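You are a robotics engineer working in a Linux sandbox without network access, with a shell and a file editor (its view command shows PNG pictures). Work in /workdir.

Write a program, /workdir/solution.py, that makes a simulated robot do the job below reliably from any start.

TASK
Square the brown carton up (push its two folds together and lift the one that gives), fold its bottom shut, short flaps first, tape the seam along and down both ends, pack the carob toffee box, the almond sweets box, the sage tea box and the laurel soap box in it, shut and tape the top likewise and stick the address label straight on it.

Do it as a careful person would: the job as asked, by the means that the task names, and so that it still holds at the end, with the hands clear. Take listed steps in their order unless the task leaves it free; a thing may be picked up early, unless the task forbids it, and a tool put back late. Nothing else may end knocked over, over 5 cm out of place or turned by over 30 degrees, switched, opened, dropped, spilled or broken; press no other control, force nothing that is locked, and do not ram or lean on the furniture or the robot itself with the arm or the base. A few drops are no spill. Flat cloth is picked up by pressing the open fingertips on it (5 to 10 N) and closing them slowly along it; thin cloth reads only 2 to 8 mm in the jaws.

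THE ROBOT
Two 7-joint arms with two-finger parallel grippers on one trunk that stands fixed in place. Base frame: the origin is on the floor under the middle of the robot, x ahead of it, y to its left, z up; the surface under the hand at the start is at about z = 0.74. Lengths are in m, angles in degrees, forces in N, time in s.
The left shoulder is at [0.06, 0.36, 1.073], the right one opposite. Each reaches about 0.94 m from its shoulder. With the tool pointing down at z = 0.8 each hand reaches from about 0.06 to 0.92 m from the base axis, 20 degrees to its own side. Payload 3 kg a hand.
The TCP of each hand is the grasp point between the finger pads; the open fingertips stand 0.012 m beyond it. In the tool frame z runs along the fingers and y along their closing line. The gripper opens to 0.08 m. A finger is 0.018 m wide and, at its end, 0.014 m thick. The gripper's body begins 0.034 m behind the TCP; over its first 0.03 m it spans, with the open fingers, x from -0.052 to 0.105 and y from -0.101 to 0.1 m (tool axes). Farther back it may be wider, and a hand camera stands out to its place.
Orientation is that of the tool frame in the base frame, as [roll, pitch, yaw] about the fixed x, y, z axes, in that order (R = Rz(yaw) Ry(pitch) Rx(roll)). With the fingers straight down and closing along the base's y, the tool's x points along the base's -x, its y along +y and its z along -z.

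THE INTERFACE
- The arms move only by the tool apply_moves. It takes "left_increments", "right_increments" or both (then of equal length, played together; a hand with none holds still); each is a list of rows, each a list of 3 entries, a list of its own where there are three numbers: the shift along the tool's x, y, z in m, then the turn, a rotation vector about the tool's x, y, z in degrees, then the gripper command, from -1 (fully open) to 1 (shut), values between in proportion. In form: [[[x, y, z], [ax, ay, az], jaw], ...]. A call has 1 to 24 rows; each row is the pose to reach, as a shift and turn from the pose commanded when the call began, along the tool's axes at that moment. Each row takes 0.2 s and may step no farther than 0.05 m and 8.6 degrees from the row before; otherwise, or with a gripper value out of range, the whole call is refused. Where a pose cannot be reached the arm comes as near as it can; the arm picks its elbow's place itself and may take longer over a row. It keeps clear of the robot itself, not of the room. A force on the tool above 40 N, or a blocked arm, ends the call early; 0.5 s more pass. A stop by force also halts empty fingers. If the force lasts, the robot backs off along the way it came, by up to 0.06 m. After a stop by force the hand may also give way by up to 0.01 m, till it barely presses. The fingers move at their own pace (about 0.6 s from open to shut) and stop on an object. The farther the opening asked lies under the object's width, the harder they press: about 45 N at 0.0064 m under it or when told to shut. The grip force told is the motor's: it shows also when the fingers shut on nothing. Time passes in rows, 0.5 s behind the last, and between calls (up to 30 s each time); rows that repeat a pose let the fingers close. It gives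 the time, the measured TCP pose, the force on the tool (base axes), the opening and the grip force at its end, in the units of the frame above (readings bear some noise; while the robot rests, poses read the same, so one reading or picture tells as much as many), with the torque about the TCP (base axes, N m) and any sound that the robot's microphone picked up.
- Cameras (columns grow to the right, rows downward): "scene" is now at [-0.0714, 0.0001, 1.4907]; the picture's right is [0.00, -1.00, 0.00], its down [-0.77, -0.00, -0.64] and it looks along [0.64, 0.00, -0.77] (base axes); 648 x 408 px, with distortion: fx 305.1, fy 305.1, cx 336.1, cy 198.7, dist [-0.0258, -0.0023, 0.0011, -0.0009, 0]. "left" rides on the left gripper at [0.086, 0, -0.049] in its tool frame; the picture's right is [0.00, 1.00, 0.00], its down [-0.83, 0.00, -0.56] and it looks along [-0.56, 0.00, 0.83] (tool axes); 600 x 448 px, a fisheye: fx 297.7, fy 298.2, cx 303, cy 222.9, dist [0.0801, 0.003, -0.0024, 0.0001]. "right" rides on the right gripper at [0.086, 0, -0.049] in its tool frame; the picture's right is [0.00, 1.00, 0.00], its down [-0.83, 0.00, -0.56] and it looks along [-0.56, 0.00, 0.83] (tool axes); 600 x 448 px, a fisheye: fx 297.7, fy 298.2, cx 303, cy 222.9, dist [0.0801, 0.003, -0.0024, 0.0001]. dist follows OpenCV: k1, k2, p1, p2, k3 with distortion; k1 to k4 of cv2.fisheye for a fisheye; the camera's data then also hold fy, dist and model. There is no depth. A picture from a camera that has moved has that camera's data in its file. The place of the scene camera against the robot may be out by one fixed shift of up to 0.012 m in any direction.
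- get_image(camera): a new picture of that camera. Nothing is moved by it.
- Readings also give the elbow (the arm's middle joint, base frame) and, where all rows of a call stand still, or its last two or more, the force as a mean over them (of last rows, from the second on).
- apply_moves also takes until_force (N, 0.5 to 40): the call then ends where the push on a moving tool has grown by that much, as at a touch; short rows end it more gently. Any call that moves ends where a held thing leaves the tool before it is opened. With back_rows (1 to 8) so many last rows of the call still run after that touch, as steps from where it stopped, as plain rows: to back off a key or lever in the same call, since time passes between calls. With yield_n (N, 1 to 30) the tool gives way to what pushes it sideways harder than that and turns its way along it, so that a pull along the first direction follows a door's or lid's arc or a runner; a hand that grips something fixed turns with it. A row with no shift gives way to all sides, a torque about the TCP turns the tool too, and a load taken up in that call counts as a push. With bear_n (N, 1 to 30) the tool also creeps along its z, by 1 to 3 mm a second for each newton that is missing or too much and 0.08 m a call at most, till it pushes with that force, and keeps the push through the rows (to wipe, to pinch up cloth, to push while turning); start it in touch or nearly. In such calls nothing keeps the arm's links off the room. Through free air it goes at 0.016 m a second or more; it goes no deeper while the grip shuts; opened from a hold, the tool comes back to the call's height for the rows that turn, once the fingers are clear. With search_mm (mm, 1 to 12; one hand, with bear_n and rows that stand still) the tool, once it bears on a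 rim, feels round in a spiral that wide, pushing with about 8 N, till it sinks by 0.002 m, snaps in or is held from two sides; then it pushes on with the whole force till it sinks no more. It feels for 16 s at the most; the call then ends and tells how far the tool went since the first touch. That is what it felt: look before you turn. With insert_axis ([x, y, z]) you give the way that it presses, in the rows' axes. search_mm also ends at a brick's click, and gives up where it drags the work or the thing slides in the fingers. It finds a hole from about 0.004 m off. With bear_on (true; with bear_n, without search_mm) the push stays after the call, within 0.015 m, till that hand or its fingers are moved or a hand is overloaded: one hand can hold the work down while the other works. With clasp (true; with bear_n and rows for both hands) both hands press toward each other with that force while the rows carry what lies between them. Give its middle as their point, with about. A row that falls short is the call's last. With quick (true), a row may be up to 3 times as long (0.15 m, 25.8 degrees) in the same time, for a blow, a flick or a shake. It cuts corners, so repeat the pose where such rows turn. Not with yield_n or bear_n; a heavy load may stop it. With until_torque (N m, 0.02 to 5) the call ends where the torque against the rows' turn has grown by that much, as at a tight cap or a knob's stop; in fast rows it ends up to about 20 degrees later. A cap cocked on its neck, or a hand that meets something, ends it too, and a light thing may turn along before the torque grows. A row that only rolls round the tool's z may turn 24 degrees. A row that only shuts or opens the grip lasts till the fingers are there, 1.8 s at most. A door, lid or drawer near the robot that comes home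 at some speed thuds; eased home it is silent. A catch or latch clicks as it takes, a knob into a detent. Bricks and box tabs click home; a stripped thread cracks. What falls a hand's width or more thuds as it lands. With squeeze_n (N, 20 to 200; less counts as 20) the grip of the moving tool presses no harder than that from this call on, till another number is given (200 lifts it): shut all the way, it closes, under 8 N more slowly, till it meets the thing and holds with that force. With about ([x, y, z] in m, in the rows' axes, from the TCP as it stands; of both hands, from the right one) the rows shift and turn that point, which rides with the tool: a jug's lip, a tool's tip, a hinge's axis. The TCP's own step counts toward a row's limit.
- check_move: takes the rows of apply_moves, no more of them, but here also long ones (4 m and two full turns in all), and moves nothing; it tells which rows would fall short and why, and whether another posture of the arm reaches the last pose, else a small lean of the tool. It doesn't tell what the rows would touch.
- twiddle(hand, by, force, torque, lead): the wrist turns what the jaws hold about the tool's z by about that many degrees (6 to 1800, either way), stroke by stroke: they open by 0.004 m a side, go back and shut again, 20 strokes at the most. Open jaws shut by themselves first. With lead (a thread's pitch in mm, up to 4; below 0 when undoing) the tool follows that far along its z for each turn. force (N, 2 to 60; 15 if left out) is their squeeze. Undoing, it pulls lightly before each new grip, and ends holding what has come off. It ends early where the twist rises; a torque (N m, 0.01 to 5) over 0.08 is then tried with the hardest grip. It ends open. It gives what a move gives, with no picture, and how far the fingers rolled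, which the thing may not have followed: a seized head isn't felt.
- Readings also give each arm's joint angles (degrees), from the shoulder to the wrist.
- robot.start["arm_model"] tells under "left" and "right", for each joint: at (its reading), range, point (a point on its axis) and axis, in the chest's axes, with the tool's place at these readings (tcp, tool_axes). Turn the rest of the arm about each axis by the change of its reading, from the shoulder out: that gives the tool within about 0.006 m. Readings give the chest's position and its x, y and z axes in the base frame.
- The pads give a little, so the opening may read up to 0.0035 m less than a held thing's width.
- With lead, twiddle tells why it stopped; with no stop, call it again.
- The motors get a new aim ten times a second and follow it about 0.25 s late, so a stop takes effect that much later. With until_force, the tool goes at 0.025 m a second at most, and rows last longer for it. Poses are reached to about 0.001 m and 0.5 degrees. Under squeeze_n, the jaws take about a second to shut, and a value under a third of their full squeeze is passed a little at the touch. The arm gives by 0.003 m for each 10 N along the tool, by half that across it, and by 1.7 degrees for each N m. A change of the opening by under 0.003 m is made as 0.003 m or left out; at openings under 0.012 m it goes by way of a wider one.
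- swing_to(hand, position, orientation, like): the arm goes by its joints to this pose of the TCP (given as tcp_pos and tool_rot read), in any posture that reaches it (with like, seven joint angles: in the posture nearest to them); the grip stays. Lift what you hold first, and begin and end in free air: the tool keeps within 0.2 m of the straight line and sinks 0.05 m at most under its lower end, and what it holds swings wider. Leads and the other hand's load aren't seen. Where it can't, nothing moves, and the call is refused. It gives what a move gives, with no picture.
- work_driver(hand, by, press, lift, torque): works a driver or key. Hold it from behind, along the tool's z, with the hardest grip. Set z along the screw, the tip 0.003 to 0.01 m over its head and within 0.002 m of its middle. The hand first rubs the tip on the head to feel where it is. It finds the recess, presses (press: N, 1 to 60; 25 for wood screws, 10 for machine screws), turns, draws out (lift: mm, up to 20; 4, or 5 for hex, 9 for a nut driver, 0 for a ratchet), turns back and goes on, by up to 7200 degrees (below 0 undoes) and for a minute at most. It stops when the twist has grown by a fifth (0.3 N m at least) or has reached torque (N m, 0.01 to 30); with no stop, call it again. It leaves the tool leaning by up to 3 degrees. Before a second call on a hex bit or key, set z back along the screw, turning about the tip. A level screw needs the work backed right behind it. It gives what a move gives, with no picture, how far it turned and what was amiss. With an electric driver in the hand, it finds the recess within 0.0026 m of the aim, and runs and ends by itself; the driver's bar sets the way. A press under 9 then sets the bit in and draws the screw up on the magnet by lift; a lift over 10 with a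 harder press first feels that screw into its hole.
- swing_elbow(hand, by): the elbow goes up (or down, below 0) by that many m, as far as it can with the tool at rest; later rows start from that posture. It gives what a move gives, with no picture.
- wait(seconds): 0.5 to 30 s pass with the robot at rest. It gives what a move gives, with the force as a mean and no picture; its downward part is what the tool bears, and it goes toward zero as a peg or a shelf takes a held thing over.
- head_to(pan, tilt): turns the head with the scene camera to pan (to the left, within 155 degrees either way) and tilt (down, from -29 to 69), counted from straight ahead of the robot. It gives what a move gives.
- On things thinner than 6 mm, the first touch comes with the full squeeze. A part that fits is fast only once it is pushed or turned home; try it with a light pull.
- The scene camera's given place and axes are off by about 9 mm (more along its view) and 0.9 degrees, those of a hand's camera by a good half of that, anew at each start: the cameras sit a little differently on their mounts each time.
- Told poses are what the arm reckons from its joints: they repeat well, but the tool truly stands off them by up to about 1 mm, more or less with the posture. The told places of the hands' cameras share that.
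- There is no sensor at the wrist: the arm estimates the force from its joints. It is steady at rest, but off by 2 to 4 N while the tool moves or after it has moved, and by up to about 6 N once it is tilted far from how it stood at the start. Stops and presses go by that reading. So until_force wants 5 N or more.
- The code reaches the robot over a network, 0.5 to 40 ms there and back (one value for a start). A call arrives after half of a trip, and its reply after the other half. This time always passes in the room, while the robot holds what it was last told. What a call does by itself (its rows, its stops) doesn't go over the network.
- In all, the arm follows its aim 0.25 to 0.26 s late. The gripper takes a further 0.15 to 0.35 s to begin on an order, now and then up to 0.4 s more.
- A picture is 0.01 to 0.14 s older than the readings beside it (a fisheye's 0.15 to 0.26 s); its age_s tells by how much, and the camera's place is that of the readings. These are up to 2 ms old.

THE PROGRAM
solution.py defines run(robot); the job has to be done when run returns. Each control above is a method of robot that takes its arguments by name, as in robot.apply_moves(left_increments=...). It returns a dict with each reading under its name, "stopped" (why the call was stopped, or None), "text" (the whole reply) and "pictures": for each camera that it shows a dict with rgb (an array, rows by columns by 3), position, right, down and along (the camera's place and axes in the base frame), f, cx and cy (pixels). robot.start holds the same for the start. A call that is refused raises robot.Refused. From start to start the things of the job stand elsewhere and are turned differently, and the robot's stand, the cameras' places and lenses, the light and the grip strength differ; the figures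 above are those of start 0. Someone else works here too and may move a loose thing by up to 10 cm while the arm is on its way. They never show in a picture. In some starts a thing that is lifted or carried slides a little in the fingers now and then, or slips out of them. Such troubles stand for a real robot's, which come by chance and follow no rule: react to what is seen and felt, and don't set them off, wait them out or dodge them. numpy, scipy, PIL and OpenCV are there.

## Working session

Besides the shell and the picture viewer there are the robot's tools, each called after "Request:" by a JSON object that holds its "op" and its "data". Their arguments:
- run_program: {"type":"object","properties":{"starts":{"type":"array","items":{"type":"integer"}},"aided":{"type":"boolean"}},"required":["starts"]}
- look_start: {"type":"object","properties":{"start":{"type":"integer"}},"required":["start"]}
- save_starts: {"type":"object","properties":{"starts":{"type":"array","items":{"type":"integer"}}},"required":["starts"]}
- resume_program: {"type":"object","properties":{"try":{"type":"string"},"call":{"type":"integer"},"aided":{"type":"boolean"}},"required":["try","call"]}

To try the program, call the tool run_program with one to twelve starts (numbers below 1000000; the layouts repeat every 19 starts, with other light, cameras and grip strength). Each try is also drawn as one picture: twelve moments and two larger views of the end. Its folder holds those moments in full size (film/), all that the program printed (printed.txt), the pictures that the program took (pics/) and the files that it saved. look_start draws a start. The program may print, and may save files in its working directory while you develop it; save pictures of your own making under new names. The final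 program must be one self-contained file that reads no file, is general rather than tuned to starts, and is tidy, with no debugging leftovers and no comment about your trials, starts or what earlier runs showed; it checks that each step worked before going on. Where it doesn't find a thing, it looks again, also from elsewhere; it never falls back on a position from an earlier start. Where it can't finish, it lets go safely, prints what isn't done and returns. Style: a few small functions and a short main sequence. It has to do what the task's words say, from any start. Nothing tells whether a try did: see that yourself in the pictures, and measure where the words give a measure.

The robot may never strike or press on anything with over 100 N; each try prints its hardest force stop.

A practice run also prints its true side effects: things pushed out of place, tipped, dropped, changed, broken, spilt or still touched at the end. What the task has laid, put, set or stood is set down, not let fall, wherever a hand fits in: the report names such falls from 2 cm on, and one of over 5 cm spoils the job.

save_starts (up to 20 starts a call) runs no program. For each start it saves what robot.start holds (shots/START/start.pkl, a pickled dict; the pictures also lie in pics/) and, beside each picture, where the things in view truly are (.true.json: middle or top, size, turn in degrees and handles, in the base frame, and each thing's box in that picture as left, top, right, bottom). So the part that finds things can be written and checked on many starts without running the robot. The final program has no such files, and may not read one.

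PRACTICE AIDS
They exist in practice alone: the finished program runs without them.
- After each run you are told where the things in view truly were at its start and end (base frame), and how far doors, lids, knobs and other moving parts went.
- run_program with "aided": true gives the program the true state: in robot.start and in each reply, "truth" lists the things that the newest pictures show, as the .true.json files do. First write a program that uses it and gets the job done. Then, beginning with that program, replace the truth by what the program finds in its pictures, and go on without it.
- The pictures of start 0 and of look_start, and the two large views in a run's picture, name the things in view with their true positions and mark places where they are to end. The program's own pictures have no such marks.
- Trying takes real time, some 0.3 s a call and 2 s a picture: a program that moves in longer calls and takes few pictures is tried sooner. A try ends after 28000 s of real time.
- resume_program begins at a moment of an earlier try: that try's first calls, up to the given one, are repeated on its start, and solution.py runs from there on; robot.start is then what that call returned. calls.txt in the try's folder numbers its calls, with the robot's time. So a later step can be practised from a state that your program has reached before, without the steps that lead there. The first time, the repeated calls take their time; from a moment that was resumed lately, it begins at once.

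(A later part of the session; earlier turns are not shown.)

```bash
cd /workdir && cat src/job.py
```

```text
CARRY = 0.97
BOTTOM_UP, TOP_UP = partial(standing, ON_FLAPS, 0), partial(standing, ON_BOTTOM, 90)
UPRIGHT, SPLAYED, CREASED = (90, 0, 0, 0, 0), (90, -48, 0, -48, 0), (90, -46, 30, -46, 30)
HALF_SHUT, FOLDED, SHUT = (90, -46, 55, -46, 55), (90, 44, 86, 44, 86), (90, 90, 90, 90, 90)


def set_down(scene, steps, jaw, height, force):
    """Lowers what a hand holds till it stands, and lets go of it."""
    arms, hand = scene.arms, scene.holder
    arms.play(steps[:-1])
    arms.glide(hand, CREEP, steps[-1][hand], until_force=force)
    scene.hold()
    arms.play(releasing(hand, arms.aimed[hand], jaw, height))
    arms.settle()


def put_on_table(scene):
    """Puts the held box or tape gun at its place."""
    name, hand = scene.held, scene.holder
    scene.places[name] = scene.homes[name]
    grips = box_grips(scene.places[name]) if name in BOXES else [scene.places[name] @ GRIP]
    courses = [lowering(hand, hovering(grip, -0.001), CARRY) for grip in grips]
    set_down(scene, courses[scene.arms.ready(*courses)], 0.078 if name in BOXES else 0.05, 0.9, 10)
    scene.find(name, scene.view(hand))


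def let_go(scene):
    """After a mishap the hands back off and put down what they still hold."""
    scene.arms.back_off(scene.holder)
    if scene.held in scene.homes and scene.arms.width(scene.holder) < 0.012:
        scene.hold()
    if scene.held in scene.homes:
        put_on_table(scene)
    scene.arms.withdraw()


def insist(step, scene, *given):
    """Makes a step, and makes it again after a mishap."""
    for tries in range(4):
        try:
            if tries:
                let_go(scene)
            return step(scene, *given)
        except (Failed, ArithmeticError, LookupError, ValueError, cv2.error) as trouble:
            print(trouble)
    raise GivenUp


def finish(scene):
    try:
        insist(let_go, scene)
    except GivenUp:
        print("The hands could not be cleared.")


def free_box(scene, name):
    """Slides a box away from whatever leaves the hand no room to take it, or else the open carton away from the box."""
    arms = scene.arms
    for _ in range(4):
        if grip_room(blocks_without(arms, name), scene.places[name]) > 0.008:
            return
        shift, yaws = choose_nudge(arms, scene.table, name, scene.places[name])
        if scene.shape is TOP_UP and clearance(swept(nudging("left", scene.places[name], shift, yaws[-1])), arms.blocks["carton"]) < 0.006:
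            slide_carton(scene, choose_aside(arms, scene.table, scene.carton, scene.places[name]))
            arms.withdraw()
            continue
        ways = [(hand, yaw) for hand in HANDS for yaw in yaws]
        hand, yaw = ways[scene.at_thing(name, lambda: [nudging(hand, scene.places[name], shift, yaw) for hand, yaw in ways])]
        arms.play(nudging(hand, scene.places[name], shift, yaw))
        arms.settle()
        scene.find(name, scene.view(hand))


def take_box(scene, name, goal):
    """Picks a box up, if possible so that the hand can go straight on to a goal."""
    def picking(hand, k):
        grip = box_grips(scene.places[name])[k]
        return grasping(hand, grip, 0.078) + lifting(hand, grip, CARRY)

    arms = scene.arms
    if name not in arms.blocks:
        scene.find(name)
    free_box(scene, name)
    ways = [(hand, k, lowering(hand, goal, CARRY)) for hand in handy(arms, scene.places[name]) or HANDS for k in (0, 1)]
    direct = [(hand, k, rest) for hand, k, rest in ways if arms.plan(picking(hand, k) + rest, [name, "carton"])[0] > 0]
    if not direct:
        arms.withdraw()
    ways = direct or [(hand, k, []) for hand, k, rest in ways if arms.plan(rest, [name, "carton"], -0.1)[0] > 0]
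    check(ways, f"no hand can bring the {name} to its place")
    hand, k, _ = ways[scene.at_thing(name, lambda: [picking(hand, k) + rest for hand, k, rest in ways])]
    arms.play(picking(hand, k)[:-2], squeeze_n=20)
    check(abs(arms.width(hand) - BOXES[name][1]) < 0.006, f"the {name} is not in the hand")
    scene.hold(name, hand)
    scene.homes[name] = scene.places[name]
    arms.play(picking(hand, k)[-2:])


def park_box(scene, name, needed):
    arms = scene.arms
    spots = parking_spots(arms, scene.table, name, needed, scene.bench)
    options = [(hand, B) for hand in handy(arms, scene.places[name]) or HANDS for B in [B for B in spots if hand in handy(arms, B)][:20]]
    spot = next((B for hand, B in options if arms.plan(lowering(hand, box_grips(B)[1], CARRY), [name])[0] > 0), None)
    check(spot is not None, f"there is no room for the {name}")
    take_box(scene, name, box_grips(spot)[1])
    scene.homes[name] = spot
    put_on_table(scene)


def clear_boxes(scene, steps):
    """Parks the boxes that stand where the carton or the hands are to go."""
    blocks, needed = scene.arms.blocks, np.vstack([scene.needed, low_down(swept(steps)) - [0, 0, 0, 0.008]])
    for name in sorted(set(BOXES) & set(blocks), key=lambda name: -grip_room(blocks_without(scene.arms, name), scene.places[name])):
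        if clearance(needed, blocks[name]) < 0.012:
            insist(park_box, scene, name, needed)


def work(scene, courses, *states, goal=None, play=Arms.play):
    """Goes through one of some courses on the carton, then looks whether it is in one of the states that this leads to or as it was."""
    clear_boxes(scene, courses()[0])
    steps = scene.at_carton(courses)
    before = scene.shape, scene.angles
    scene.expect(scene.carton, before, *states)
    play(scene.arms, steps)
    scene.arms.settle()
    scene.expect(scene.carton if goal is None else goal, *states, before)
    scene.look()


def look_around(scene):
    scene.survey()
    scene.calibrate()
    scene.survey()


def choose_places(scene):
    """The weaker the jaws, the farther the tape gun has to lean over to press on the last wall without prying them open."""
    arms = scene.arms
    arms.play(way("right", EASY, arms.aimed["right"], jaw=0), squeeze_n=200)
    arms.settle()
    lean = np.interp(arms.reading["right_gripper_force"], [16, 22], [78, 56])
    scene.bench, scene.lean = choose_bench(arms, scene.table, scene.places, lean)


def lay_out(scene):
    """Makes room, and drags the flat carton to where both hands can work on it."""
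    arms = scene.arms
    goal, route = choose_opening(arms, scene.table, scene.carton, scene.bench), []
    for _ in range(7):
        if len(route) < 2 or not close(scene.carton, route[0], 0.03, 10):
            route = [scene.carton] if close(scene.carton, goal, 0.012, 4) else choose_route(arms, scene.table, scene.carton, goal)
            scene.needed = needed_room(route, scene.bench)
        if len(route) == 1:
            return
        route = route[1:]
        work(scene, lambda: drags(scene.carton, route[0]), (lying, [2]), goal=route[0])
    raise Failed("the carton does not follow the hands")


def roll(arms, steps):
    """Rolls the carton over, with the hands as much closer together as it takes to feel a firm hold."""
    def squeeze():
        return (arms.force("right") - arms.force("left")) @ line / 2

    line = unit(steps[3]["right"][:3, 3] - steps[3]["left"][:3, 3])
    arms.play(steps[:3])
    rest = squeeze()
    arms.play(steps[3:4])
    closer = np.clip((13 + rest - squeeze()) / 4000, 0, 0.004) * line
    arms.play([{**step, "left": shifted(step["left"], closer), "right": shifted(step["right"], -closer)} for step in steps[3:]])


def rim(scene):
    return at_level(scene.carton, BOTTOM_RIM if scene.shape is BOTTOM_UP else TOP_RIM)


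def slide_carton(scene, goal):
    """Slides the open carton to a place and pulls it square."""
    for _ in range(4):
        if close(scene.carton, goal, 0.012, 4) and abs(scene.angles[0] - 90) < 5:
            return
        work(scene, lambda: [both(carrying, rim(scene), at_level(goal, rim(scene)[2, 3]), scene.angles[0])],
             (scene.shape, (90, *scene.angles[1:])), goal=goal, play=partial(Arms.play, squeeze_n=20))
    raise Failed("the carton does not follow the hands")


def shove_back(scene):
    """Slides the carton back to its place if it was moved after its flaps were folded."""
    for _ in range(3):
        if not close(scene.carton, scene.bench, 0.025, 8):
            height = rim(scene)[2, 3] - 0.012
            work(scene, lambda: [both(shoving, at_level(scene.carton, height), at_level(scene.bench, height))],
                 (scene.shape, scene.angles), goal=scene.bench, play=roll)


def square_up(scene):
    """Opens the flat carton into a tube and stands that bottom up."""
    def stroke():
        angle = scene.angles[0]
        if angle < 15:
            return lambda: [opening(scene.carton)], [(lying, [24]), (lying, [50])], Arms.play
        if angle < 63:
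            return lambda: [overbending(scene.carton, scene.angles[0])], [(lying, [76]), (lying, [50])], Arms.play
        return lambda: standing_up(scene.carton, scene.angles[0]), [(BOTTOM_UP, UPRIGHT)], roll

    for _ in range(7):
        if scene.shape is BOTTOM_UP:
            return slide_carton(scene, scene.bench)
        courses, states, play = stroke()
        if any(scene.arms.plan(steps, ("carton", *BOXES), -0.1)[0] > 0 for steps in courses()):
            work(scene, courses, *states, play=play)
        else:
            scene.arms.withdraw()
            lay_out(scene)
    raise Failed("the carton does not stay square")


def turn_over(scene):
    for _ in range(5):
        if scene.shape is TOP_UP:
            return slide_carton(scene, scene.bench)
        quarter = int(scene.shape is on_end)
        state, goal = [((on_end, ()), scene.bench @ pose(-0.035 * X)), ((TOP_UP, UPRIGHT), scene.bench)][quarter]
        work(scene, lambda: turning_over(scene.carton, scene.bench, quarter), state, goal=goal, play=roll)
    raise Failed("the carton does not turn over")


def splay(scene):
    work(scene, lambda: [both(splaying, rim(scene))], (scene.shape, SPLAYED))
    check(max(scene.angles[1::2]) < -30, "the long flaps do not stay out of the way")


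def fold_short_flaps(scene):
    if scene.shape is BOTTOM_UP:
        work(scene, lambda: [both(creasing, rim(scene))], (scene.shape, CREASED))
    work(scene, lambda: [both(short_folding, rim(scene), 0.014 if scene.shape is BOTTOM_UP else 0.003)], (scene.shape, HALF_SHUT))
    check(min(scene.angles[2::2]) > 35 and abs(scene.angles[0] - 90) < 8, "the short flaps do not stay folded")


def fold_long_flaps(scene):
    work(scene, lambda: [long_folding(rim(scene), 96 if scene.shape is BOTTOM_UP else 91)], (scene.shape, FOLDED))
    check(min(scene.angles[1::2]) > 25, "the long flaps do not stay folded")


class Strip:
    """Leads the tape gun over the carton and feels with its roller where the walls and the top really are."""

    def __init__(self, arms, C, lean):
        self.arms, self.C, self.lean, self.grip, self.rest = arms, C, lean, GRIP, None

    def play(self, *stages):
        for stage in stages:
            self.arms.play(taping(self.C, self.lean, self.grip)[stage])

    def roller(self):
        return placed(self.arms.aimed["right"] @ np.linalg.inv(self.grip), ROLLER)

    def senses(self):
        return np.r_[self.arms.force("right") / 1.5, np.array(self.arms.reading["right_torque"]) / 0.12, self.arms.width("right")]

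    def push(self, normal):
        """The push on the roller, from force and torque; weak jaws that give way to it count as more of it."""
        normal, change = self.C[:3, :3] @ normal, self.senses() - self.rest
        each = np.r_[normal / 1.5, np.cross(self.roller() - self.arms.aimed["right"][:3, 3], normal) / 0.12]
        return change[:6] @ each / (each @ each) + 4000 * change[6]

    def feel(self, step, done, place):
        """Steps on till something is felt, and takes the roller to be at a place along that way then."""
        for _ in range(20):
            if done():
                axis = np.abs(unit(step))
                self.C = self.C @ pose(axis * (placed(np.linalg.inv(self.C), self.roller()) - place))
                return
            self.arms.play(way("right", CREEP, shifted(self.arms.aimed["right"], self.C[:3, :3] @ step)))
        raise Failed("the tape gun does not meet the carton")

    def press(self, normal, stage):
        """Presses the roller on an end and rolls along that, then presses harder till tape is heard to come off the roll."""
        self.rest = self.senses()
        self.feel(-0.002 * normal, lambda: self.push(normal) > 6.5, 0.11 * normal)
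        self.arms.heard = ""
        self.play(stage)
        if "rip" not in self.arms.heard:
            self.feel(-0.002 * normal, lambda: "rip" in self.arms.heard or self.push(normal) > 12, 0.11 * normal)
        return "rip" in self.arms.heard

    def lay(self):
        height = self.C[2, 3]
        self.play("near", "before")
        check(self.press(-X, "up"), "the tape does not stick")
        self.play("rim")
        self.feel(0.004 * Z, lambda: self.push(-X) < 3.5, 0.008)
        self.play("onto")
        self.feel(0.003 * Z, lambda: self.push(-X) < 4.5, 0.021)
        self.rest = self.senses()
        self.feel(-0.0015 * Z, lambda: self.push(Z) > 6, 0.0115)
        longer = self.C[2, 3] - height
        self.C, self.grip = hovering(self.C, -longer), pose(-longer * X) @ self.grip
        self.play("start", "along", "over")
        down = self.press(X, "down")
        self.play("cut", "away")
        check(down, "the tape does not go down the end")

    def leave(self):
        """Takes the gun off the carton, outward first if it is beside that."""
        s, _, h = placed(np.linalg.inv(self.C), self.roller())
        out = shifted(self.arms.aimed["right"], 0.03 * np.sign(s) * (abs(s) > LONG) * self.C[:3, 0])
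        if h < 0.08:
            self.arms.glide("right", SLOW, out, hovering(out, 0.1 - h))


def take_gun(scene):
    arms = scene.arms
    if "tape gun" not in arms.blocks:
        scene.find("tape gun")
    scene.at_thing("tape gun", lambda: [taking_gun(scene.places["tape gun"])])
    steps = taking_gun(scene.places["tape gun"])
    arms.play(steps[:-2], squeeze_n=200)
    check(0.018 < arms.width("right") < 0.026, "the tape gun is not in the hand")
    scene.hold("tape gun", "right", handle_distances(scene.view("right")))
    scene.homes.setdefault("tape gun", scene.places["tape gun"])
    arms.play(steps[-2:])
    scene.look_at_grip()


def tape(scene):
    shove_back(scene)
    take_gun(scene)
    scene.at_carton(lambda: [sum(taping(rim(scene), scene.lean).values(), [])])
    strip = Strip(scene.arms, rim(scene), scene.lean)
    try:
        strip.lay()
    finally:
        strip.leave()
    scene.expect(scene.carton, (scene.shape, SHUT), (scene.shape, FOLDED))
    scene.arms.settle()
    scene.look()
    scene.seek("tape on the seam", partial(find_strip, C=rim(scene)), scene.view("scene"))
    scene.expect(scene.carton, (scene.shape, SHUT))


def return_gun(scene):
    if not scene.held:
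        scene.find("tape gun")
        if close(scene.places["tape gun"], scene.homes["tape gun"], 0.045, 25):
            return
        take_gun(scene)
    put_on_table(scene)


def stow_gun(scene):
    """The tape gun is not needed again, so the job goes on even if it cannot be put back."""
    try:
        insist(return_gun, scene)
    except GivenUp:
        print("Not done: return gun")
        let_go(scene)


def pack_box(scene, name, end, under):
    def course():
        goal = at_level(scene.carton, max(0.8, TABLE + 0.01 + under + BOXES[name][2])) @ pose([end * 0.043, 0, 0], aim(-Z, -end * X))
        return lowering(scene.holder or "left", goal, CARRY)

    if name not in scene.arms.blocks:
        scene.find(name)
    if (np.abs(placed(np.linalg.inv(scene.carton), scene.places[name][:3, 3])[:2]) < [LONG, WIDE]).all():
        return scene.arms.blocks.pop(name)
    take_box(scene, name, course()[-1]["left"])
    set_down(scene, scene.at_carton(lambda: [course()]), 0.062, CARRY, 25)


def pack(scene):
    scene.arms.withdraw()
    scene.needed, stacks = scene.needed[:0], {1: 0, -1: 0}
    for name, end in zip(BOXES, (1, 1, -1, -1)):
        insist(pack_box, scene, name, end, stacks[end])
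        stacks[end] += BOXES[name][2]


def recentre(scene):
    if not close(scene.carton, scene.bench, 0.025, 8):
        slide_carton(scene, scene.bench)


def take_label(scene):
    arms = scene.arms
    grips = [grip for grip in LABEL_GRIPS if any(arms.plan(sticking(F, grip), ["carton"])[0] > 0 for F in label_spots(scene.carton))]
    check(grips, "the hands cannot bring the label to the carton")
    grip = grips[scene.at_thing("label", lambda: [peeling(scene.places["label"], grip) for grip in grips])]
    arms.play(peeling(scene.places["label"], grip), squeeze_n=20)
    scene.hold("address label", "left", grip)


def stick_label(scene):
    if not scene.held:
        shove_back(scene)
        take_label(scene)
    scene.arms.play(scene.at_carton(lambda: [sticking(F, scene.grip) for F in label_spots(scene.carton)]))
    scene.hold()
    scene.arms.settle()


def inspect_label(scene):
    def stuck(view):
        return next((L for L in (match_label(view, F) for F in label_spots(scene.carton)) if L is not None), None)

    scene.look()
    check(gap(scene.seek("label", stuck, scene.view("right")), scene.carton)[1] < 6, "the label does not sit straight on the carton")


STEPS = [look_around, choose_places, lay_out, square_up, splay, fold_short_flaps, fold_long_flaps, tape, return_gun, turn_over,
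         splay, pack, recentre, fold_short_flaps, fold_long_flaps, tape, stow_gun, stick_label, inspect_label]
```

```bash
cd /workdir && cat src/layout.py src/arms.py
```

```text
def blocks_of(name, T):
    """Blocks (pose and half sizes) that wrap a thing."""
    if name in BOXES:
        parts = [([0, 0, -BOXES[name][2] / 2], np.array(BOXES[name]) / 2)]
    elif name == "label":
        parts = [([0.026, 0, -0.0375], [0.06, 0.06, 0.0375]), ([0, 0, 0], [0.057, 0.038, 0.001])]
    elif name == "tape gun":
        parts = [([0.037, 0.009, 0], [0.05, 0.05, 0.029]), ([0.115, -0.035, 0], [0.04, 0.027, 0.029]), ([-0.08, -0.017, 0], [0.06, 0.012, 0.018])]
    else:
        return [(T @ pose([0.068, 0, 0.133], turn(Y, 27)), np.array([0.003, 0.21, 0.15]))]
    return [(T @ pose(middle), np.array(half)) for middle, half in parts]


def block_around(F, solids):
    corners = placed(np.linalg.inv(F), solids.reshape(-1, 3))
    return F @ pose((corners.max(0) + corners.min(0)) / 2), np.ptp(corners, axis=0) / 2


def thinned(balls):
    return balls[np.unique(np.round(balls / 0.015), axis=0, return_index=True)[1]]


def swept(steps, load=HAND_BALLS):
    """Balls that wrap the hands and wrists all along a course; the load is the right hand's."""
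    balls = []
    for hand in HANDS:
        path = [step[hand] for step in steps if hand in step]
        poses = np.array([T for A, B in zip(path[:1] + path, path) for T in leg(A, B, 1 + int(gap(A, B)[0] / 0.02))]).reshape(-1, 4, 4)
        balls.append(carried(np.vstack([WRIST_BALLS, load if hand == "right" else HAND_BALLS]), poses[:, :3, 3], poses[:, :3, :3]).reshape(-1, 4))
    return thinned(np.vstack(balls))


def crust(shapes):
    """Small balls all over the panels of some shapes of the carton."""
    solids = np.concatenate(shapes)
    shares = np.stack(np.meshgrid(np.linspace(0, 1, 9), [0.5], np.linspace(0, 1, 4)), -1).reshape(-1, 3)
    points = (solids[:, :1] + shares @ (solids[:, [4, 2, 1]] - solids[:, :1])).reshape(-1, 3)
    return thinned(np.column_stack([points, np.full(len(points), 0.004)]))


def moved(balls, F):
    return np.column_stack([placed(F, balls[:, :3]), balls[:, 3]])


def standing_up(F, square=80):
    middle = F @ pose(0.075 * np.cos(np.radians(square)) * X)
    return [both(rolling_over, at_level(middle, 0.81), at_level(F, ON_FLAPS + 0.002), 0.104, lean) for lean in (20, 10, 35)]


def turning_over(C, W, quarter):
    """Courses for the first or second quarter of turning the carton over, which take it from one frame to another."""
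    hold, lever, edge = [([0.05, 0, ON_FLAPS - 0.005], [0.152, 0, 0.117], 0.087), ([0.032, 0, ON_END + 0.04], [0.081, 0, 0.144], 0.104)][quarter]
    return [both(tipping, at_level(C, 0) @ pose(hold), W @ pose(edge * X), lever, lean) for lean in (45, 35, 55)]


def opening_courses(F, W):
    return [opening(F), overbending(F, 24), standing_up(F)[0], both(carrying, at_level(F, BOTTOM_RIM), at_level(W, BOTTOM_RIM))]


def closing_courses(W):
    rims = [at_level(W, z) for z in (BOTTOM_RIM, TOP_RIM)]
    return [turning_over(W, W, 0)[0], turning_over(W @ pose(-0.035 * X), W, 1)[0]] + [steps for C in rims for steps in (both(splaying, C), both(short_folding, C, 0.014), long_folding(C))] + [both(creasing, rims[0])]


def taping_courses(W, lean):
    return [sum(taping(at_level(W, z), lean).values(), []) for z in (BOTTOM_RIM, TOP_RIM)]


def opening_zone():
    """The room that hands and carton take up while it is squared up and stood on end, about its lowest wall."""
    F = level(0, 0, TABLE, 0)
    shapes = [lying(0, 0, 0, a) for a in range(2, 135, 12)] + [panels(pose(0.88 * Z, turn(X, a)), 90) for a in range(0, 91, 15)]
    return np.vstack([crust(shapes + [panels(pose(ON_FLAPS * Z), 90)]), swept(sum(opening_courses(F, F)[:3], []))])


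def closing_zone():
    """The room that hands and carton take up while it is shut, turned over and packed, about its middle."""
    W = level(0, 0, TABLE, 0)
    shapes = [panels(pose(z * Z), 90, (a, 0, a, 0), lower) for z, lower in ((ON_FLAPS, 0), (ON_BOTTOM, 90)) for a in (-100, -50)]
    shapes += [panels(pose([s, 0, z], turn(Y, a)), 90, (90,) * 4) for s, z, a in ((0.02, 0.9, -45), (-0.035, ON_END, -90), (-0.02, 0.87, -135))]
    return np.vstack([crust(shapes), *map(swept, closing_courses(W))])


def taping_zone(lean):
    return np.vstack([swept(steps, gun_balls()) for steps in taping_courses(level(0, 0, TABLE, 0), lean)])


def flat_zone(route):
    """The room that the flat carton takes up along a route."""
    poses = route[:1] + [F for A, B in zip(route, route[1:]) for F in leg(A, B, 6)]
    rim = np.array([[x, y, 0.008, 0.004] for x in np.linspace(-0.1, 0.25, 15) for y in np.linspace(-0.12, 0.12, 11) if abs(y) > 0.11 or abs(x - 0.075) > 0.17])
    return np.array([moved(rim, F) for F in poses])


def room_for(zone, F, blocks):
    """The least distance between some blocks and a zone that is given about a frame on the table."""
    back = np.linalg.inv(at_level(F, 0))
    return float(clearance(zone, [(back @ place, half) for place, half in blocks]))


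def footing(table, F, length, width):
    """How far the corners of a rectangle about a frame are inside the table's edge."""
    return min(inside(table, p) for p in placed(F, (CORNERS[::2] - 0.5) * [length, width, 0]))


def first_workable(options, worth, works, what):
    """The best of some options that passes a costly test."""
    ranked = sorted(((worth(option), k) for k, option in enumerate(options)), reverse=True)
    for value, k in ranked[:40]:
        if works(options[k]):
            return options[k]
    raise Failed(f"there is no room to {what}")


def reachable(arms, courses, load=HAND_BALLS):
    """Whether the arms could follow all of some courses once the boxes are out of the way."""
    before, arms.links["right"].load = arms.links["right"].load, load
    able = all(arms.plan(steps, ("carton", *BOXES), 0.1)[0] > 0 for steps in courses)
    arms.links["right"].load = before
    return able


def fixtures(arms):
    return blocks_without(arms, "carton", *BOXES)


def blocks_without(arms, *names):
    return [block for name, blocks in arms.blocks.items() if name not in names for block in blocks]


def choose_bench(arms, table, places, wanted):
    """Where on the table the carton is shut, packed and labelled, and how much of the wanted lean the tape gun can have there."""
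    zone, fixed = closing_zone(), fixtures(arms)
    zones = {lean: taping_zone(lean) for lean in np.linspace(wanted, 56, 1 + int(np.ceil((wanted - 56) / 8)))}
    visits = [swept(peeling(places["label"], LABEL_GRIPS[0])), swept(taking_gun(places["tape gun"]))]

    def worth(option):
        W, lean, room = option
        x, y = W[:2, 3]
        awkward = 0.1 * abs(x - 0.46) + 0.3 * max(0, 0.4 - x) + 0.03 * abs(y + 0.17) + 0.3 * max(0, abs(y + 0.17) - 0.08)
        return min(room, room_for(zones[lean], W, fixed + [arms.links["right"].column])) - awkward - 4e-4 * abs(bearing(W[:, 0]) + 145 + 280 * (x - 0.46)) + 0.002 * lean

    def room_at(W):
        carton = [(hovering(W, 0.06), np.array([LONG, WIDE, 0.06]))]
        return min(0.03, room_for(zone, W, fixed), footing(table, W, 0.2, 0.15) + 0.01, *(clearance(balls, carton) for balls in visits))

    def works(option):
        W, lean, _ = option
        return (reachable(arms, closing_courses(W)) and reachable(arms, taping_courses(W, lean), gun_balls())
                and any(reachable(arms, [sticking(F, grip)]) for F in label_spots(W) for grip in LABEL_GRIPS))

    benches = [level(x, y, TABLE, 211 - 280 * (x - 0.46) + askew) for x in np.arange(0.32, 0.53, 0.02) for y in np.arange(-0.3, 0, 0.02) for askew in (-6, 0, 6, 12)]
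    options = [(W, lean, room) for W, room in zip(benches, map(room_at, benches)) for lean in zones]
    return first_workable(options, worth, works, "shut the carton")[:2]


def choose_opening(arms, table, flat, bench):
    """Where the carton is squared up: where it lies, if that will do."""
    zone, fixed = opening_zone(), fixtures(arms)

    def worth(F):
        x, y = F[:2, 3]
        cramped = 0.1 * max(0, 0.46 - x) + 0.3 * max(0, 0.41 - x) + 0.2 * max(0, y + 0.1) + 3e-4 * abs(bearing(F[:, 0]) + 85)
        room = min(0.018, room_for(zone, F, fixed), footing(table, F, 0.2, 0.15) + 0.01)
        return room - cramped - 0.02 * gap(F, bench)[0] - 0.02 * gap(F, flat)[0] + 0.004 * (F is flat)

    options = [flat] + [level(x, y, TABLE, yaw) for x in np.arange(0.32, 0.57, 0.02) for y in np.arange(-0.34, 0, 0.015) for yaw in (-78, -85, -92)]
    return first_workable(options, worth, lambda F: reachable(arms, opening_courses(F, bench)), "square the carton up")


def drags(F, G):
    return [both(dragging, F, G, askew) for askew in (0, 25, -25)]


def choose_route(arms, table, flat, goal):
    """The poses through which the flat carton is dragged to a goal."""
    fixed = fixtures(arms)

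    def through(*stops):
        return [flat] + [F for A, B in zip(stops, stops[1:]) for F in leg(A, B, 1 + int(gap(A, B)[1] / 65))]

    def worth(route):
        room = np.minimum(clearance(flat_zone(route), fixed), 0.02)
        borne = min(0.1, *(inside(table, placed(F, 0.075 * X)) for F in route[1:]))
        return room[2:].min() + room.mean() + borne - sum(0.004 + 0.03 * gap(A, B)[0] for A, B in zip(route, route[1:]))

    def works(route):
        return all(any(reachable(arms, [steps]) for steps in drags(F, G)) for F, G in zip(route, route[1:]))

    aside = [(x, y, 0) for x in np.arange(-0.12, 0.13, 0.03) for y in np.arange(-0.12, 0.13, 0.03)]
    vias = [shifted(blend(flat, goal, share), shift) for share in (0, 0.33, 0.67, 1) for shift in aside]
    return first_workable([through(flat, goal)] + [through(flat, via, goal) for via in vias], worth, works, "drag the carton")


def low_down(balls):
    return balls[balls[:, 2] - balls[:, 3] < TABLE + 0.06]


def needed_room(route, bench):
    """Balls over the part of the table that has to be free of boxes."""
    slide = [panels(at_level(F, ON_FLAPS), 90) for F in leg(route[-1], bench, 5)]
    strokes = [swept(steps) for F, G in zip(route, route[1:]) for steps in drags(F, G)]
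    return low_down(np.vstack([moved(opening_zone(), at_level(route[-1], 0)), moved(closing_zone(), at_level(bench, 0)), crust(slide), *strokes, *flat_zone(route)[1:]]))


def handy(arms, B):
    """The hands whose shoulder is neither too near a place nor too far from it."""
    return [h for h in HANDS if 0.37 < np.hypot(*(B[:2, 3] - arms.links[h].points[1, :2])) < 0.78]


def parking_spots(arms, table, name, needed, bench):
    """Free places for a box, with room for the fingers around it, the handiest first."""
    others, hands = blocks_without(arms, name), np.array([[0, 0, 0, 0.08], [0, 0.08, 0.07, 0.05], [0, -0.08, 0.07, 0.05]])
    spots = [level(x, y, TABLE + BOXES[name][2], 0) for x in np.arange(0.2, 0.8, 0.02) for y in np.arange(-0.1, 0.6, 0.02)]
    spots = [B for B in spots if inside(table, B[:2, 3]) > 0.06 and clearance(needed, blocks_of(name, B)) > 0.03]
    return sorted((B for B in spots if clearance(moved(hands, B), others) > 0.01), key=lambda B: gap(B, shifted(bench, 0.4 * Y))[0])


def grip_room(others, B):
    """How much room the hand has to take a box from above."""
    return max(float(clearance(swept(grasping("left", G, 0.078)), others)) for G in box_grips(B))


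def choose_nudge(arms, table, name, B):
    """The shift that frees a box that stands too near something, and the turns of the hand that fit in there."""
    others = blocks_without(arms, name)
    body = crust([[(CORNERS[:, [0, 2, 1]] - [0.5, 0.5, 1]) * BOXES[name]]])

    def worth(shift):
        passing = min(float(clearance(moved(body, shifted(B, share * shift)), others)) for share in (0.3, 0.6, 1))
        return min(0.02, grip_room(others, shifted(B, shift))) + min(0.01, passing) + min(0.06, inside(table, B[:3, 3] + shift)) - 0.05 * np.linalg.norm(shift)

    shift = max((r * turn(Z, a)[:, 0] for r in (0.03, 0.05, 0.08) for a in range(0, 360, 20)), key=worth)
    return shift, sorted(range(0, 360, 20), key=lambda yaw: -clearance(swept(nudging("left", B, shift, yaw)), others))[:4]


def choose_aside(arms, table, C, B):
    """Where the open carton leaves the hand room to take a box that has fallen next to it."""
    (place, half), others = arms.blocks["carton"][0], blocks_without(arms, "carton")
    body = crust([panels(pose(ON_BOTTOM * Z), 90, lower=90)])

    def worth(W):
        passing = min(room_for(body, F, others) for F in leg(C, W, 3))
        room = grip_room([(W @ np.linalg.inv(C) @ place, half)], B)
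        return min(0.015, room) + 2 * min(0.005, passing) + min(0, footing(table, W, 0.2, 0.15)) - 0.05 * gap(C, W)[0]

    options = [shifted(C, r * turn(Z, a)[:, 0]) for r in (0.04, 0.07, 0.1, 0.13) for a in range(0, 360, 20)]
    return first_workable(options, worth, lambda W: reachable(arms, [both(carrying, at_level(C, TOP_RIM), at_level(W, TOP_RIM))]), "move the carton aside")


def starts(steps):
    return {h: step[h] for step in steps[::-1] for h in HANDS if h in step}


class Arms:
    """Moves the hands through courses: lists of steps, each with base-frame poses, a pace and jaw openings."""

    def __init__(self, robot):
        self.robot = robot
        self.reading = robot.wait(seconds=0.5)
        self.aimed = {h: self.at(h) for h in HANDS}
        self.opening = {h: 0.08 for h in HANDS}
        self.links = {h: Linkage(robot.start, h) for h in HANDS}
        self.blocks = {}
        self.heard = ""
        self.top_pace = FAST
        self.last_call = time.monotonic()

    def at(self, hand):
        R = Rotation.from_euler("xyz", self.reading[hand + "_tool_rot"], degrees=True)
        return pose(self.reading[hand + "_tcp_pos"], R.as_matrix())

    def width(self, hand):
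        return self.reading[hand + "_gripper_width"]

    def force(self, hand):
        return np.array(self.reading[hand + "_force"])

    def joints(self, hand):
        return np.array(self.reading[hand + "_joint angles"])

    def rows(self, hand, path):
        jaw = float(np.clip(1 - self.opening[hand] / 0.04, -1, 1))
        steps = np.linalg.inv(self.aimed[hand]) @ np.array(path)
        return [[s[:3, 3].tolist(), Rotation.from_matrix(s[:3, :3]).as_rotvec(degrees=True).tolist(), jaw] for s in steps]

    def fill(self, steps, pace):
        """Cuts the legs between steps into rows."""
        paths = {h: [self.aimed[h]] for h in HANDS if any(h in step for step in steps)}
        for step in steps:
            gaps = [gap(paths[h][-1], step[h]) for h in paths if h in step]
            count = int(np.ceil(max(1e-3, *(max(d / pace, a / min(8, 500 * pace)) for d, a in gaps))))
            for h, path in paths.items():
                path += leg(path[-1], step.get(h, path[-1]), count)
        return {h: path[1:] for h, path in paths.items()}

    def move(self, paths, **given):
        """One call of rows; gives the reason why it did not go through, if any."""
        try:
            self.reading = self.robot.apply_moves(**{h + "_increments": self.rows(h, path) for h, path in paths.items()}, **given)
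        except self.robot.Refused as refusal:
            return str(refusal)
        self.last_call = time.monotonic()
        self.heard += self.reading.get("heard") or ""
        gaps = np.array([gap(self.at(h), path[-1]) for h, path in paths.items()])
        stopped = self.reading["stopped"] or ("fell short" if (gaps > [0.018, 6]).any() else None)
        self.aimed.update({h: self.at(h) for h in HANDS} if stopped else {h: path[-1] for h, path in paths.items()})
        return stopped

    def play(self, steps, **given):
        """Goes through a course, which has to go through."""
        for (pace, jaws, wary), alike in groupby(steps, lambda step: (step["pace"], step["jaws"], step["wary"])):
            self.opening.update(jaws)
            touch = dict(until_force=9) if wary else {}
            paths = self.fill(list(alike), min(pace, self.top_pace))
            for first in range(0, len(next(iter(paths.values()))), 24):
                stopped = self.move({h: path[first:first + 24] for h, path in paths.items()}, **given, **touch)
                if stopped:
                    raise Failed(f"a move was stopped ({stopped})")

    def settle(self):
        """Waits till the hands, which touch nothing, stand still, and counts on from where they are."""
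        self.reading = self.robot.wait(seconds=0.5)
        self.aimed = {h: self.at(h) for h in HANDS}
        self.last_call = time.monotonic()

    def keep_in_touch(self):
        """The robot must not be left without a call during long planning."""
        if time.monotonic() > self.last_call + 20:
            self.settle()

    def options(self, hand, steps, touched, anew):
        """A hand's best ways into a course."""
        link, given = self.links[hand], [step[hand] for step in steps if hand in step]
        path = [given[0] if given else self.aimed[hand]]
        for step in steps:
            path.append(step.get(hand, path[-1]))
        blocks, passed = ([b for name, some in self.blocks.items() if (name in touched) == which for b in some] for which in (False, True))
        ways, tracks, marks, costs = link.options(self.joints(hand), self.aimed[hand], path[1:], blocks, passed, given and anew)
        keep = np.argsort(costs - np.minimum(marks, 0.6))[:24]
        return dict(kinds=keep, postures=ways[keep, -4], ways=link.balls(ways[keep]), tracks=link.balls(tracks[keep]),
                    marks=marks[keep] if given else np.ones(1), costs=costs[keep])

    def plan(self, steps, touched=(), margin=0, anew=True):
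        """Worth of a course (above 0 if it is safe), and how and in which order the hands get to its start."""
        self.keep_in_touch()
        left, right = (self.options(h, steps, touched, anew) for h in HANDS)
        lw, rw = left["ways"][:, None], right["ways"][None]
        orders = [np.minimum(apart(lw[:, :, 1:], rw[:, :, :1]), apart(lw[:, :, -1:], rw[:, :, 1:])).min(-1),
                  np.minimum(apart(lw[:, :, :1], rw[:, :, 1:]), apart(lw[:, :, 1:], rw[:, :, -1:])).min(-1)]
        between = np.minimum(apart(left["tracks"][:, None], right["tracks"][None]).min(-1) + 0.01, np.max(orders, 0)) / 0.04
        marks = np.minimum(np.minimum.outer(left["marks"], right["marks"]), between) - margin
        worth = np.where(marks > 0, 3 + np.minimum(marks, 0.5) + 0.15 * marks - np.add.outer(left["costs"], right["costs"]), marks)
        i, j = np.unravel_index(worth.argmax(), worth.shape)
        entries = [(h, found["kinds"][k], found["postures"][k]) for h, found, k in zip(HANDS, (left, right), (i, j))]
        ease = [min(order[i, j], 0.02) + 0.015 * (kind > 1) + 0.01 * order[i, j] for order, (_, kind, _) in zip(orders, entries)]
        return worth[i, j], entries if ease[0] >= ease[1] else entries[::-1]

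    def poised(self, steps, touched):
        """Whether the hands are about at the start of a course, in postures that can follow all of it."""
        return all(close(self.aimed[h], T, 0.02, 8) for h, T in starts(steps).items()) and self.plan(steps, touched, -0.16, False)[0] > 0

    def ready(self, *courses, touched=()):
        """Brings the hands to the start of the best of some courses, in postures that can follow all of it; tells which that is."""
        for attempt in range(4):
            plans = [self.plan(steps, touched, -0.05 * attempt) for steps in courses]
            best = int(np.argmax([worth for worth, _ in plans]))
            first = starts(courses[best])
            self.opening.update({h: jaw for step in courses[best] for h, jaw in step["jaws"].items() if step[h] is first[h]})
            if plans[best][0] > 0 and all(self.enter(h, first[h], kind, q) for h, kind, q in plans[best][1] if h in first):
                self.settle()
                return best
            self.withdraw(attempt)
        raise Failed("the arms find no way to their next place")

    def swing(self, hand, T, posture, splits=3):
        """Takes a hand to a pose by its joints, in halves if the robot finds no way for the whole."""
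        angles = Rotation.from_matrix(T[:3, :3]).as_euler("xyz", degrees=True)
        try:
            self.reading = self.robot.swing_to(hand=hand, position=T[:3, 3].tolist(), orientation=angles.tolist(), like=posture.tolist())
        except self.robot.Refused:
            half = (self.joints(hand) + posture) / 2
            (p,), (R,) = self.links[hand].forward(half[None])[:2]
            return splits and p[2] > 1.05 and self.swing(hand, pose(p, R), half, splits - 1) and self.swing(hand, T, posture, splits - 1)
        self.aimed[hand] = self.at(hand)
        return True

    def enter(self, hand, T, kind, posture):
        """Takes a hand to a pose: straight (kind 0), overhead (1) or by a swing into a posture."""
        up, over = (self.links[hand].raised(end) for end in (self.aimed[hand], T))
        if kind > 1:
            self.play(way(hand, FAST, up))
            if not self.swing(hand, over, posture):
                return False
        self.play(way(hand, FAST, *([up, over, T] if kind == 1 else [T])))
        return True

    def glide(self, hand, pace, *poses, **given):
        """Moves a hand, which may stop short."""
        path = self.fill(way(hand, pace, *poses), min(pace, self.top_pace))[hand]
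        any(self.move({hand: path[first:first + 24]}, **given) for first in range(0, len(path), 24))

    def back_off(self, holding=None):
        """Empty hands open, and hands that are low down go back and up."""
        self.opening.update({h: max(self.opening[h], 0.03) for h in HANDS if h != holding})
        for h in HANDS:
            T = self.aimed[h]
            back = T @ pose(-0.03 * Z * (T[2, 2] < -0.3 and h != holding))
            self.glide(h, EASY, T, T, T, *([back, hovering(back, 0.08)] if T[2, 3] < 0.97 else []))
        self.settle()

    def withdraw(self, variant=0):
        """Both hands go up and out to their own sides; one that is cramped swings there."""
        for h in sorted(HANDS, key=lambda h: -SIDE[h] * self.aimed[h][1, 3]):
            link, here, other = self.links[h], self.aimed[h], other_hand(h)
            up = link.raised(here)
            side = pose([0.52 - 0.05 * (variant % 2), -SIDE[h] * (0.4 - 0.06 * variant), up[2, 3] + 0.02 * variant], up[:3, :3])
            for path in ([up, side], [blend(here, up, 0.4), side], [up, blend(up, side, 0.5)], [up]):
                track, mark = link.follow(self.joints(h)[None], [here] + [T for A, B in zip([here] + path, path) for T in leg(A, B, 4)], [])
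                if mark[0] > -0.2 and apart(link.balls(track[0, 2:]), self.links[other].balls(self.joints(other))).min() > 0:
                    self.glide(h, FAST, *path)
                    break
            else:
                self.glide(h, EASY, at_level(here, up[2, 3]))
                if self.aimed[h][2, 3] > 1.02:
                    self.swing(h, pose(side[:3, 3], aim(-Z, -X)), link.zero)
```

```bash
cd /workdir && cat tmp/cl.sh; cat tmp/tr.sh; awk '/STEP 11/{f=1} f' runs/087_start54/log.txt | sh tmp/cl.sh 220 | head -90
```

```text
#!/bin/bash
# clean log lines
sed -E 's/ (bb|fb|lb|rb|bw|rw|[bflr]t)-?[0-9.]+//g; s/ apply//; s/0\.([0-9]{3})/.\1/g' | grep -vE '^#[0-9]+ (pic|[0-9]+s (wait|head_))' | cut -c1-${1:-170}
# tr.sh run pattern before after
grep -B$3 -A$4 "$2" runs/$1/log.txt | grep -v "^a move\|^the " | sh tmp/cl.sh ${5:-150}
STEP 11 pack call 384 t 560.9
#385 566s L[.519 .401 1.136] F[0.6 -1.0 1.4] w12 lw87.4
#386 569s R[.519 -.400 1.137] F[-0.2 -1.2 1.4] w12 lw87.4
  WITHDRAW ['3.48 l0r0'] [0.7, 0.86, 0.57]
#387 574s R[.343 .124 .864] F[-2.3 -0.4 1.2] w78 lw87.4
  ready 1 / 2 3.49 l0r0 0s
  note carob  (.340,.124,65) err[-0 2] 0.7
#390 577s R[.340 .125 .862] F[-1.1 0.3 1.5] w78 lw87.4
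#391 578s R[.340 .125 .822] F[-1.5 -0.4 1.9] w78 lw87.4
#392 581s R[.340 .125 .773] F[-1.7 -0.5 1.3] w78 lw87.4
#393 583s R[.340 .124 .773] F[-1.8 -0.3 1.3] w49 lw87.4
#394 584s R[.339 .124 .812] F[-0.6 -0.2 0.1] w49 lw87.4
#395 586s R[.339 .125 .970] F[-0.4 -0.2 -1.4] w49 lw87.4
#396 592s R[.423 -.165 1.137] F[-0.3 0.9 -0.1] w49 lw87.4
#397 593s R[.428 -.181 .970] F[-2.4 0.3 0.8] w49 lw87.4
  ready 0 / 1 3.53 l0r1 0s
  look top (.463,-.154,-145) [ 95 -49   1 -46  -4] sh0.85 err[10 3] yaw0.7 tilt90 lw87 1s
#402 597s R[.428 -.179 .840] F[-0.3 -1.5 0.6] w49 lw87.4
#403 600s R[.428 -.177 .806] F[-4.5 -0.8 18.7] w49 lw87.4
#404 602s R[.428 -.177 .809] F[-2.4 -0.8 5.8] w62 lw87.4
#405 603s R[.427 -.179 .850] F[-0.9 0.3 1.4] w62 lw87.4
#406 605s R[.428 -.179 .970] F[-0.6 -0.3 2.7] w62 lw87.4
#408 608s L[.519 .401 1.137] F[0.7 1.2 1.4] w12 lw87.4
#409 612s swing L[.378 .274 1.137] F[0.9 -1.7 0.6] w12 lw87.4
#410 614s L[.372 .276 .877] F[0.6 -0.8 1.5] w12 lw87.4
  enter left True dq [ 2  2 -1  0 -1  1  1] [ -98   67  135  143  -41   95 -103]
  ready 3 / 8 2.96 l2r0 1s
  note almond (.374,.274,120) err[2 -1] 0.0
#413 616s L[.374 .274 .876] F[-0.9 -0.3 1.9] w12 lw87.4
#414 619s L[.374 .274 .793] F[-1.4 -0.9 0.6] w12 lw87.4
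#415 622s L[.373 .275 .788] F[-0.5 0.1 0.3] w12 lw87.4 stopped in row 11 (left hand): the force on the tool passed its limit at 75 N (the readings are from after the stop); the commande
  FAILED a move was stopped (stopped in row 11 (left hand): the force on the tool passed its limit at 75 N (the readings are from after the stop); the commande insist:1462 pack_box:1787 take_box:1502 free_box:1488 play:3
a move was stopped (stopped in row 11 (left hand): the force on the tool passed its limit at 75 N (the readings are from after the stop); the commanded pose is now the measured one)
#416 625s L[.373 .274 .898] F[0.4 -0.5 0.2] w30 lw87.4
#417 626s R[.428 -.179 .970] F[-1.4 -0.3 1.1] w62 lw87.4
#419 630s R[.520 -.401 1.137] F[-1.5 0.6 1.3] w62 lw87.4
#420 633s L[.519 .401 1.137] F[0.7 -1.1 -0.2] w30 lw87.4
  WITHDRAW ['3.14 l0r0'] [0.86, 0.57, 0.85]
  LET GO done
#421 635s L[.519 .401 1.137] F[0.4 -0.4 -0.3] w12 lw87.4
#422 637s swing L[.379 .273 1.137] F[0.9 -0.1 0.7] w12 lw87.4
#423 639s L[.374 .274 .876] F[-1.1 0.3 1.4] w12 lw87.4
  enter left True dq [ 2  2 -1  0 -1  2  2] [ -98   67  135  143  -41   95 -103]
  ready 2 / 8 3.05 l2r0 1s
  note almond (.374,.274,120) err[3 -1] -0.3
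#426 641s L[.373 .275 .876] F[-0.8 -0.6 1.0] w12 lw87.4
#427 644s L[.373 .274 .793] F[0.0 -0.4 4.3] w12
#428 648s L[.372 .274 .788] F[-0.3 0.1 0.8] w12 stopped in row 11 (left hand): the force on the tool passed its limit at 90 N (the readings are from after the stop); the commande
  FAILED a move was stopped (stopped in row 11 (left hand): the force on the tool passed its limit at 90 N (the readings are from after the stop); the commande insist:1462 pack_box:1787 take_box:1502 free_box:1488 play:3
a move was stopped (stopped in row 11 (left hand): the force on the tool passed its limit at 90 N (the readings are from after the stop); the commanded pose is now the measured one)
#429 649s L[.372 .274 .788] F[1.7 0.7 1.1] w30 stopped in row 3 (left hand): the force on the tool passed its limit at 87 N (the readings are from after the stop); the commanded
#430 649s R[.520 -.400 1.137] F[-1.2 0.0 1.3] w62 stopped in row 1 (left hand): the force on the tool passed its limit at 40 N (the readings are from after the stop); the commanded
#432 654s L[.520 .401 1.137] F[-0.2 -0.6 0.7] w30 lw87.4
#433 655s R[.520 -.400 1.137] F[-1.3 0.2 0.7] w62 lw87.4
  WITHDRAW ['3.25 l0r0'] [0.86, 0.57, 0.85]
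  LET GO done
#434 658s L[.520 .400 1.137] F[0.1 0.2 0.4] w12 lw87.4
#435 660s swing L[.378 .272 1.137] F[-0.1 -0.1 1.9] w12 lw87.4
#436 662s L[.373 .275 .876] F[0.4 -0.1 2.5] w12 lw87.4
  enter left True dq [ 2  2 -1  0 -1  1  2] [ -98   67  135  143  -41   95 -103]
  ready 2 / 8 3.05 l2r0 1s
  note almond (.374,.274,120) err[3 0] -0.1
#439 664s L[.374 .275 .876] F[0.0 0.9 1.8] w12 lw87.4
#440 667s L[.374 .274 .793] F[-0.1 0.2 2.0] w12
#441 670s L[.373 .275 .788] F[0.3 -0.8 0.5] w12 stopped in row 11 (left hand): the force on the tool passed its limit at 68 N (the readings are from after the stop); the commande
  FAILED a move was stopped (stopped in row 11 (left hand): the force on the tool passed its limit at 68 N (the readings are from after the stop); the commande insist:1462 pack_box:1787 take_box:1502 free_box:1488 play:3
a move was stopped (stopped in row 11 (left hand): the force on the tool passed its limit at 68 N (the readings are from after the stop); the commanded pose is now the measured one)
#442 673s L[.374 .275 .899] F[0.9 0.8 -0.3] w30 lw87.4
#443 674s R[.520 -.400 1.137] F[-1.3 0.9 1.5] w62 lw87.4
#445 678s L[.520 .399 1.137] F[-1.6 -0.4 -1.1] w30 lw87.4
#446 679s R[.520 -.400 1.137] F[-2.6 1.1 1.3] w62 lw87.4
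  WITHDRAW ['3.25 l0r0'] [0.86, 0.57, 0.85]
  LET GO done
#447 681s L[.520 .399 1.137] F[-1.7 -0.3 -1.4] w12 lw87.4
#448 683s swing L[.378 .273 1.137] F[2.1 0.6 0.1] w12 lw87.4
#449 685s L[.374 .275 .876] F[-0.5 1.0 1.4] w12 lw87.4
  enter left True dq [ 2  2 -1  0 -1  1  1] [ -98   67  135  143  -41   95 -103]
  ready 2 / 8 3.05 l2r0 1s
  note almond (.373,.274,120) err[2 0] -0.1
#452 687s L[.373 .274 .876] F[-0.1 0.6 1.2] w12 lw87.4
#453 690s L[.373 .275 .793] F[0.2 -0.5 0.6] w12
#454 693s L[.373 .275 .788] F[-0.3 2.4 10.3] w12
#455 695s L[.360 .352 .788] F[2.2 -4.8 8.2] w12 lw87.4
#456 698s L[.359 .353 .876] F[-0.5 -0.6 0.9] w12 lw87.4
  note almond (.361,.350,119) err[2 -1] 0.4
#459 702s L[.520 .400 1.138] F[-1.2 0.2 0.2] w12 lw87.4
#460 703s R[.520 -.400 1.137] F[-2.1 0.6 1.6] w62 lw87.4
  WITHDRAW ['3.25 l0r0', '-2.79 r2l0', '-2.79 l0r1'] [0.86, 0.57, 0.85]
#461 704s L[.520 .400 1.137] F[-0.6 0.8 -0.2] w12 lw87.4
#462 706s R[.520 -.400 1.137] F[-1.9 0.4 0.8] w78 lw87.4
```

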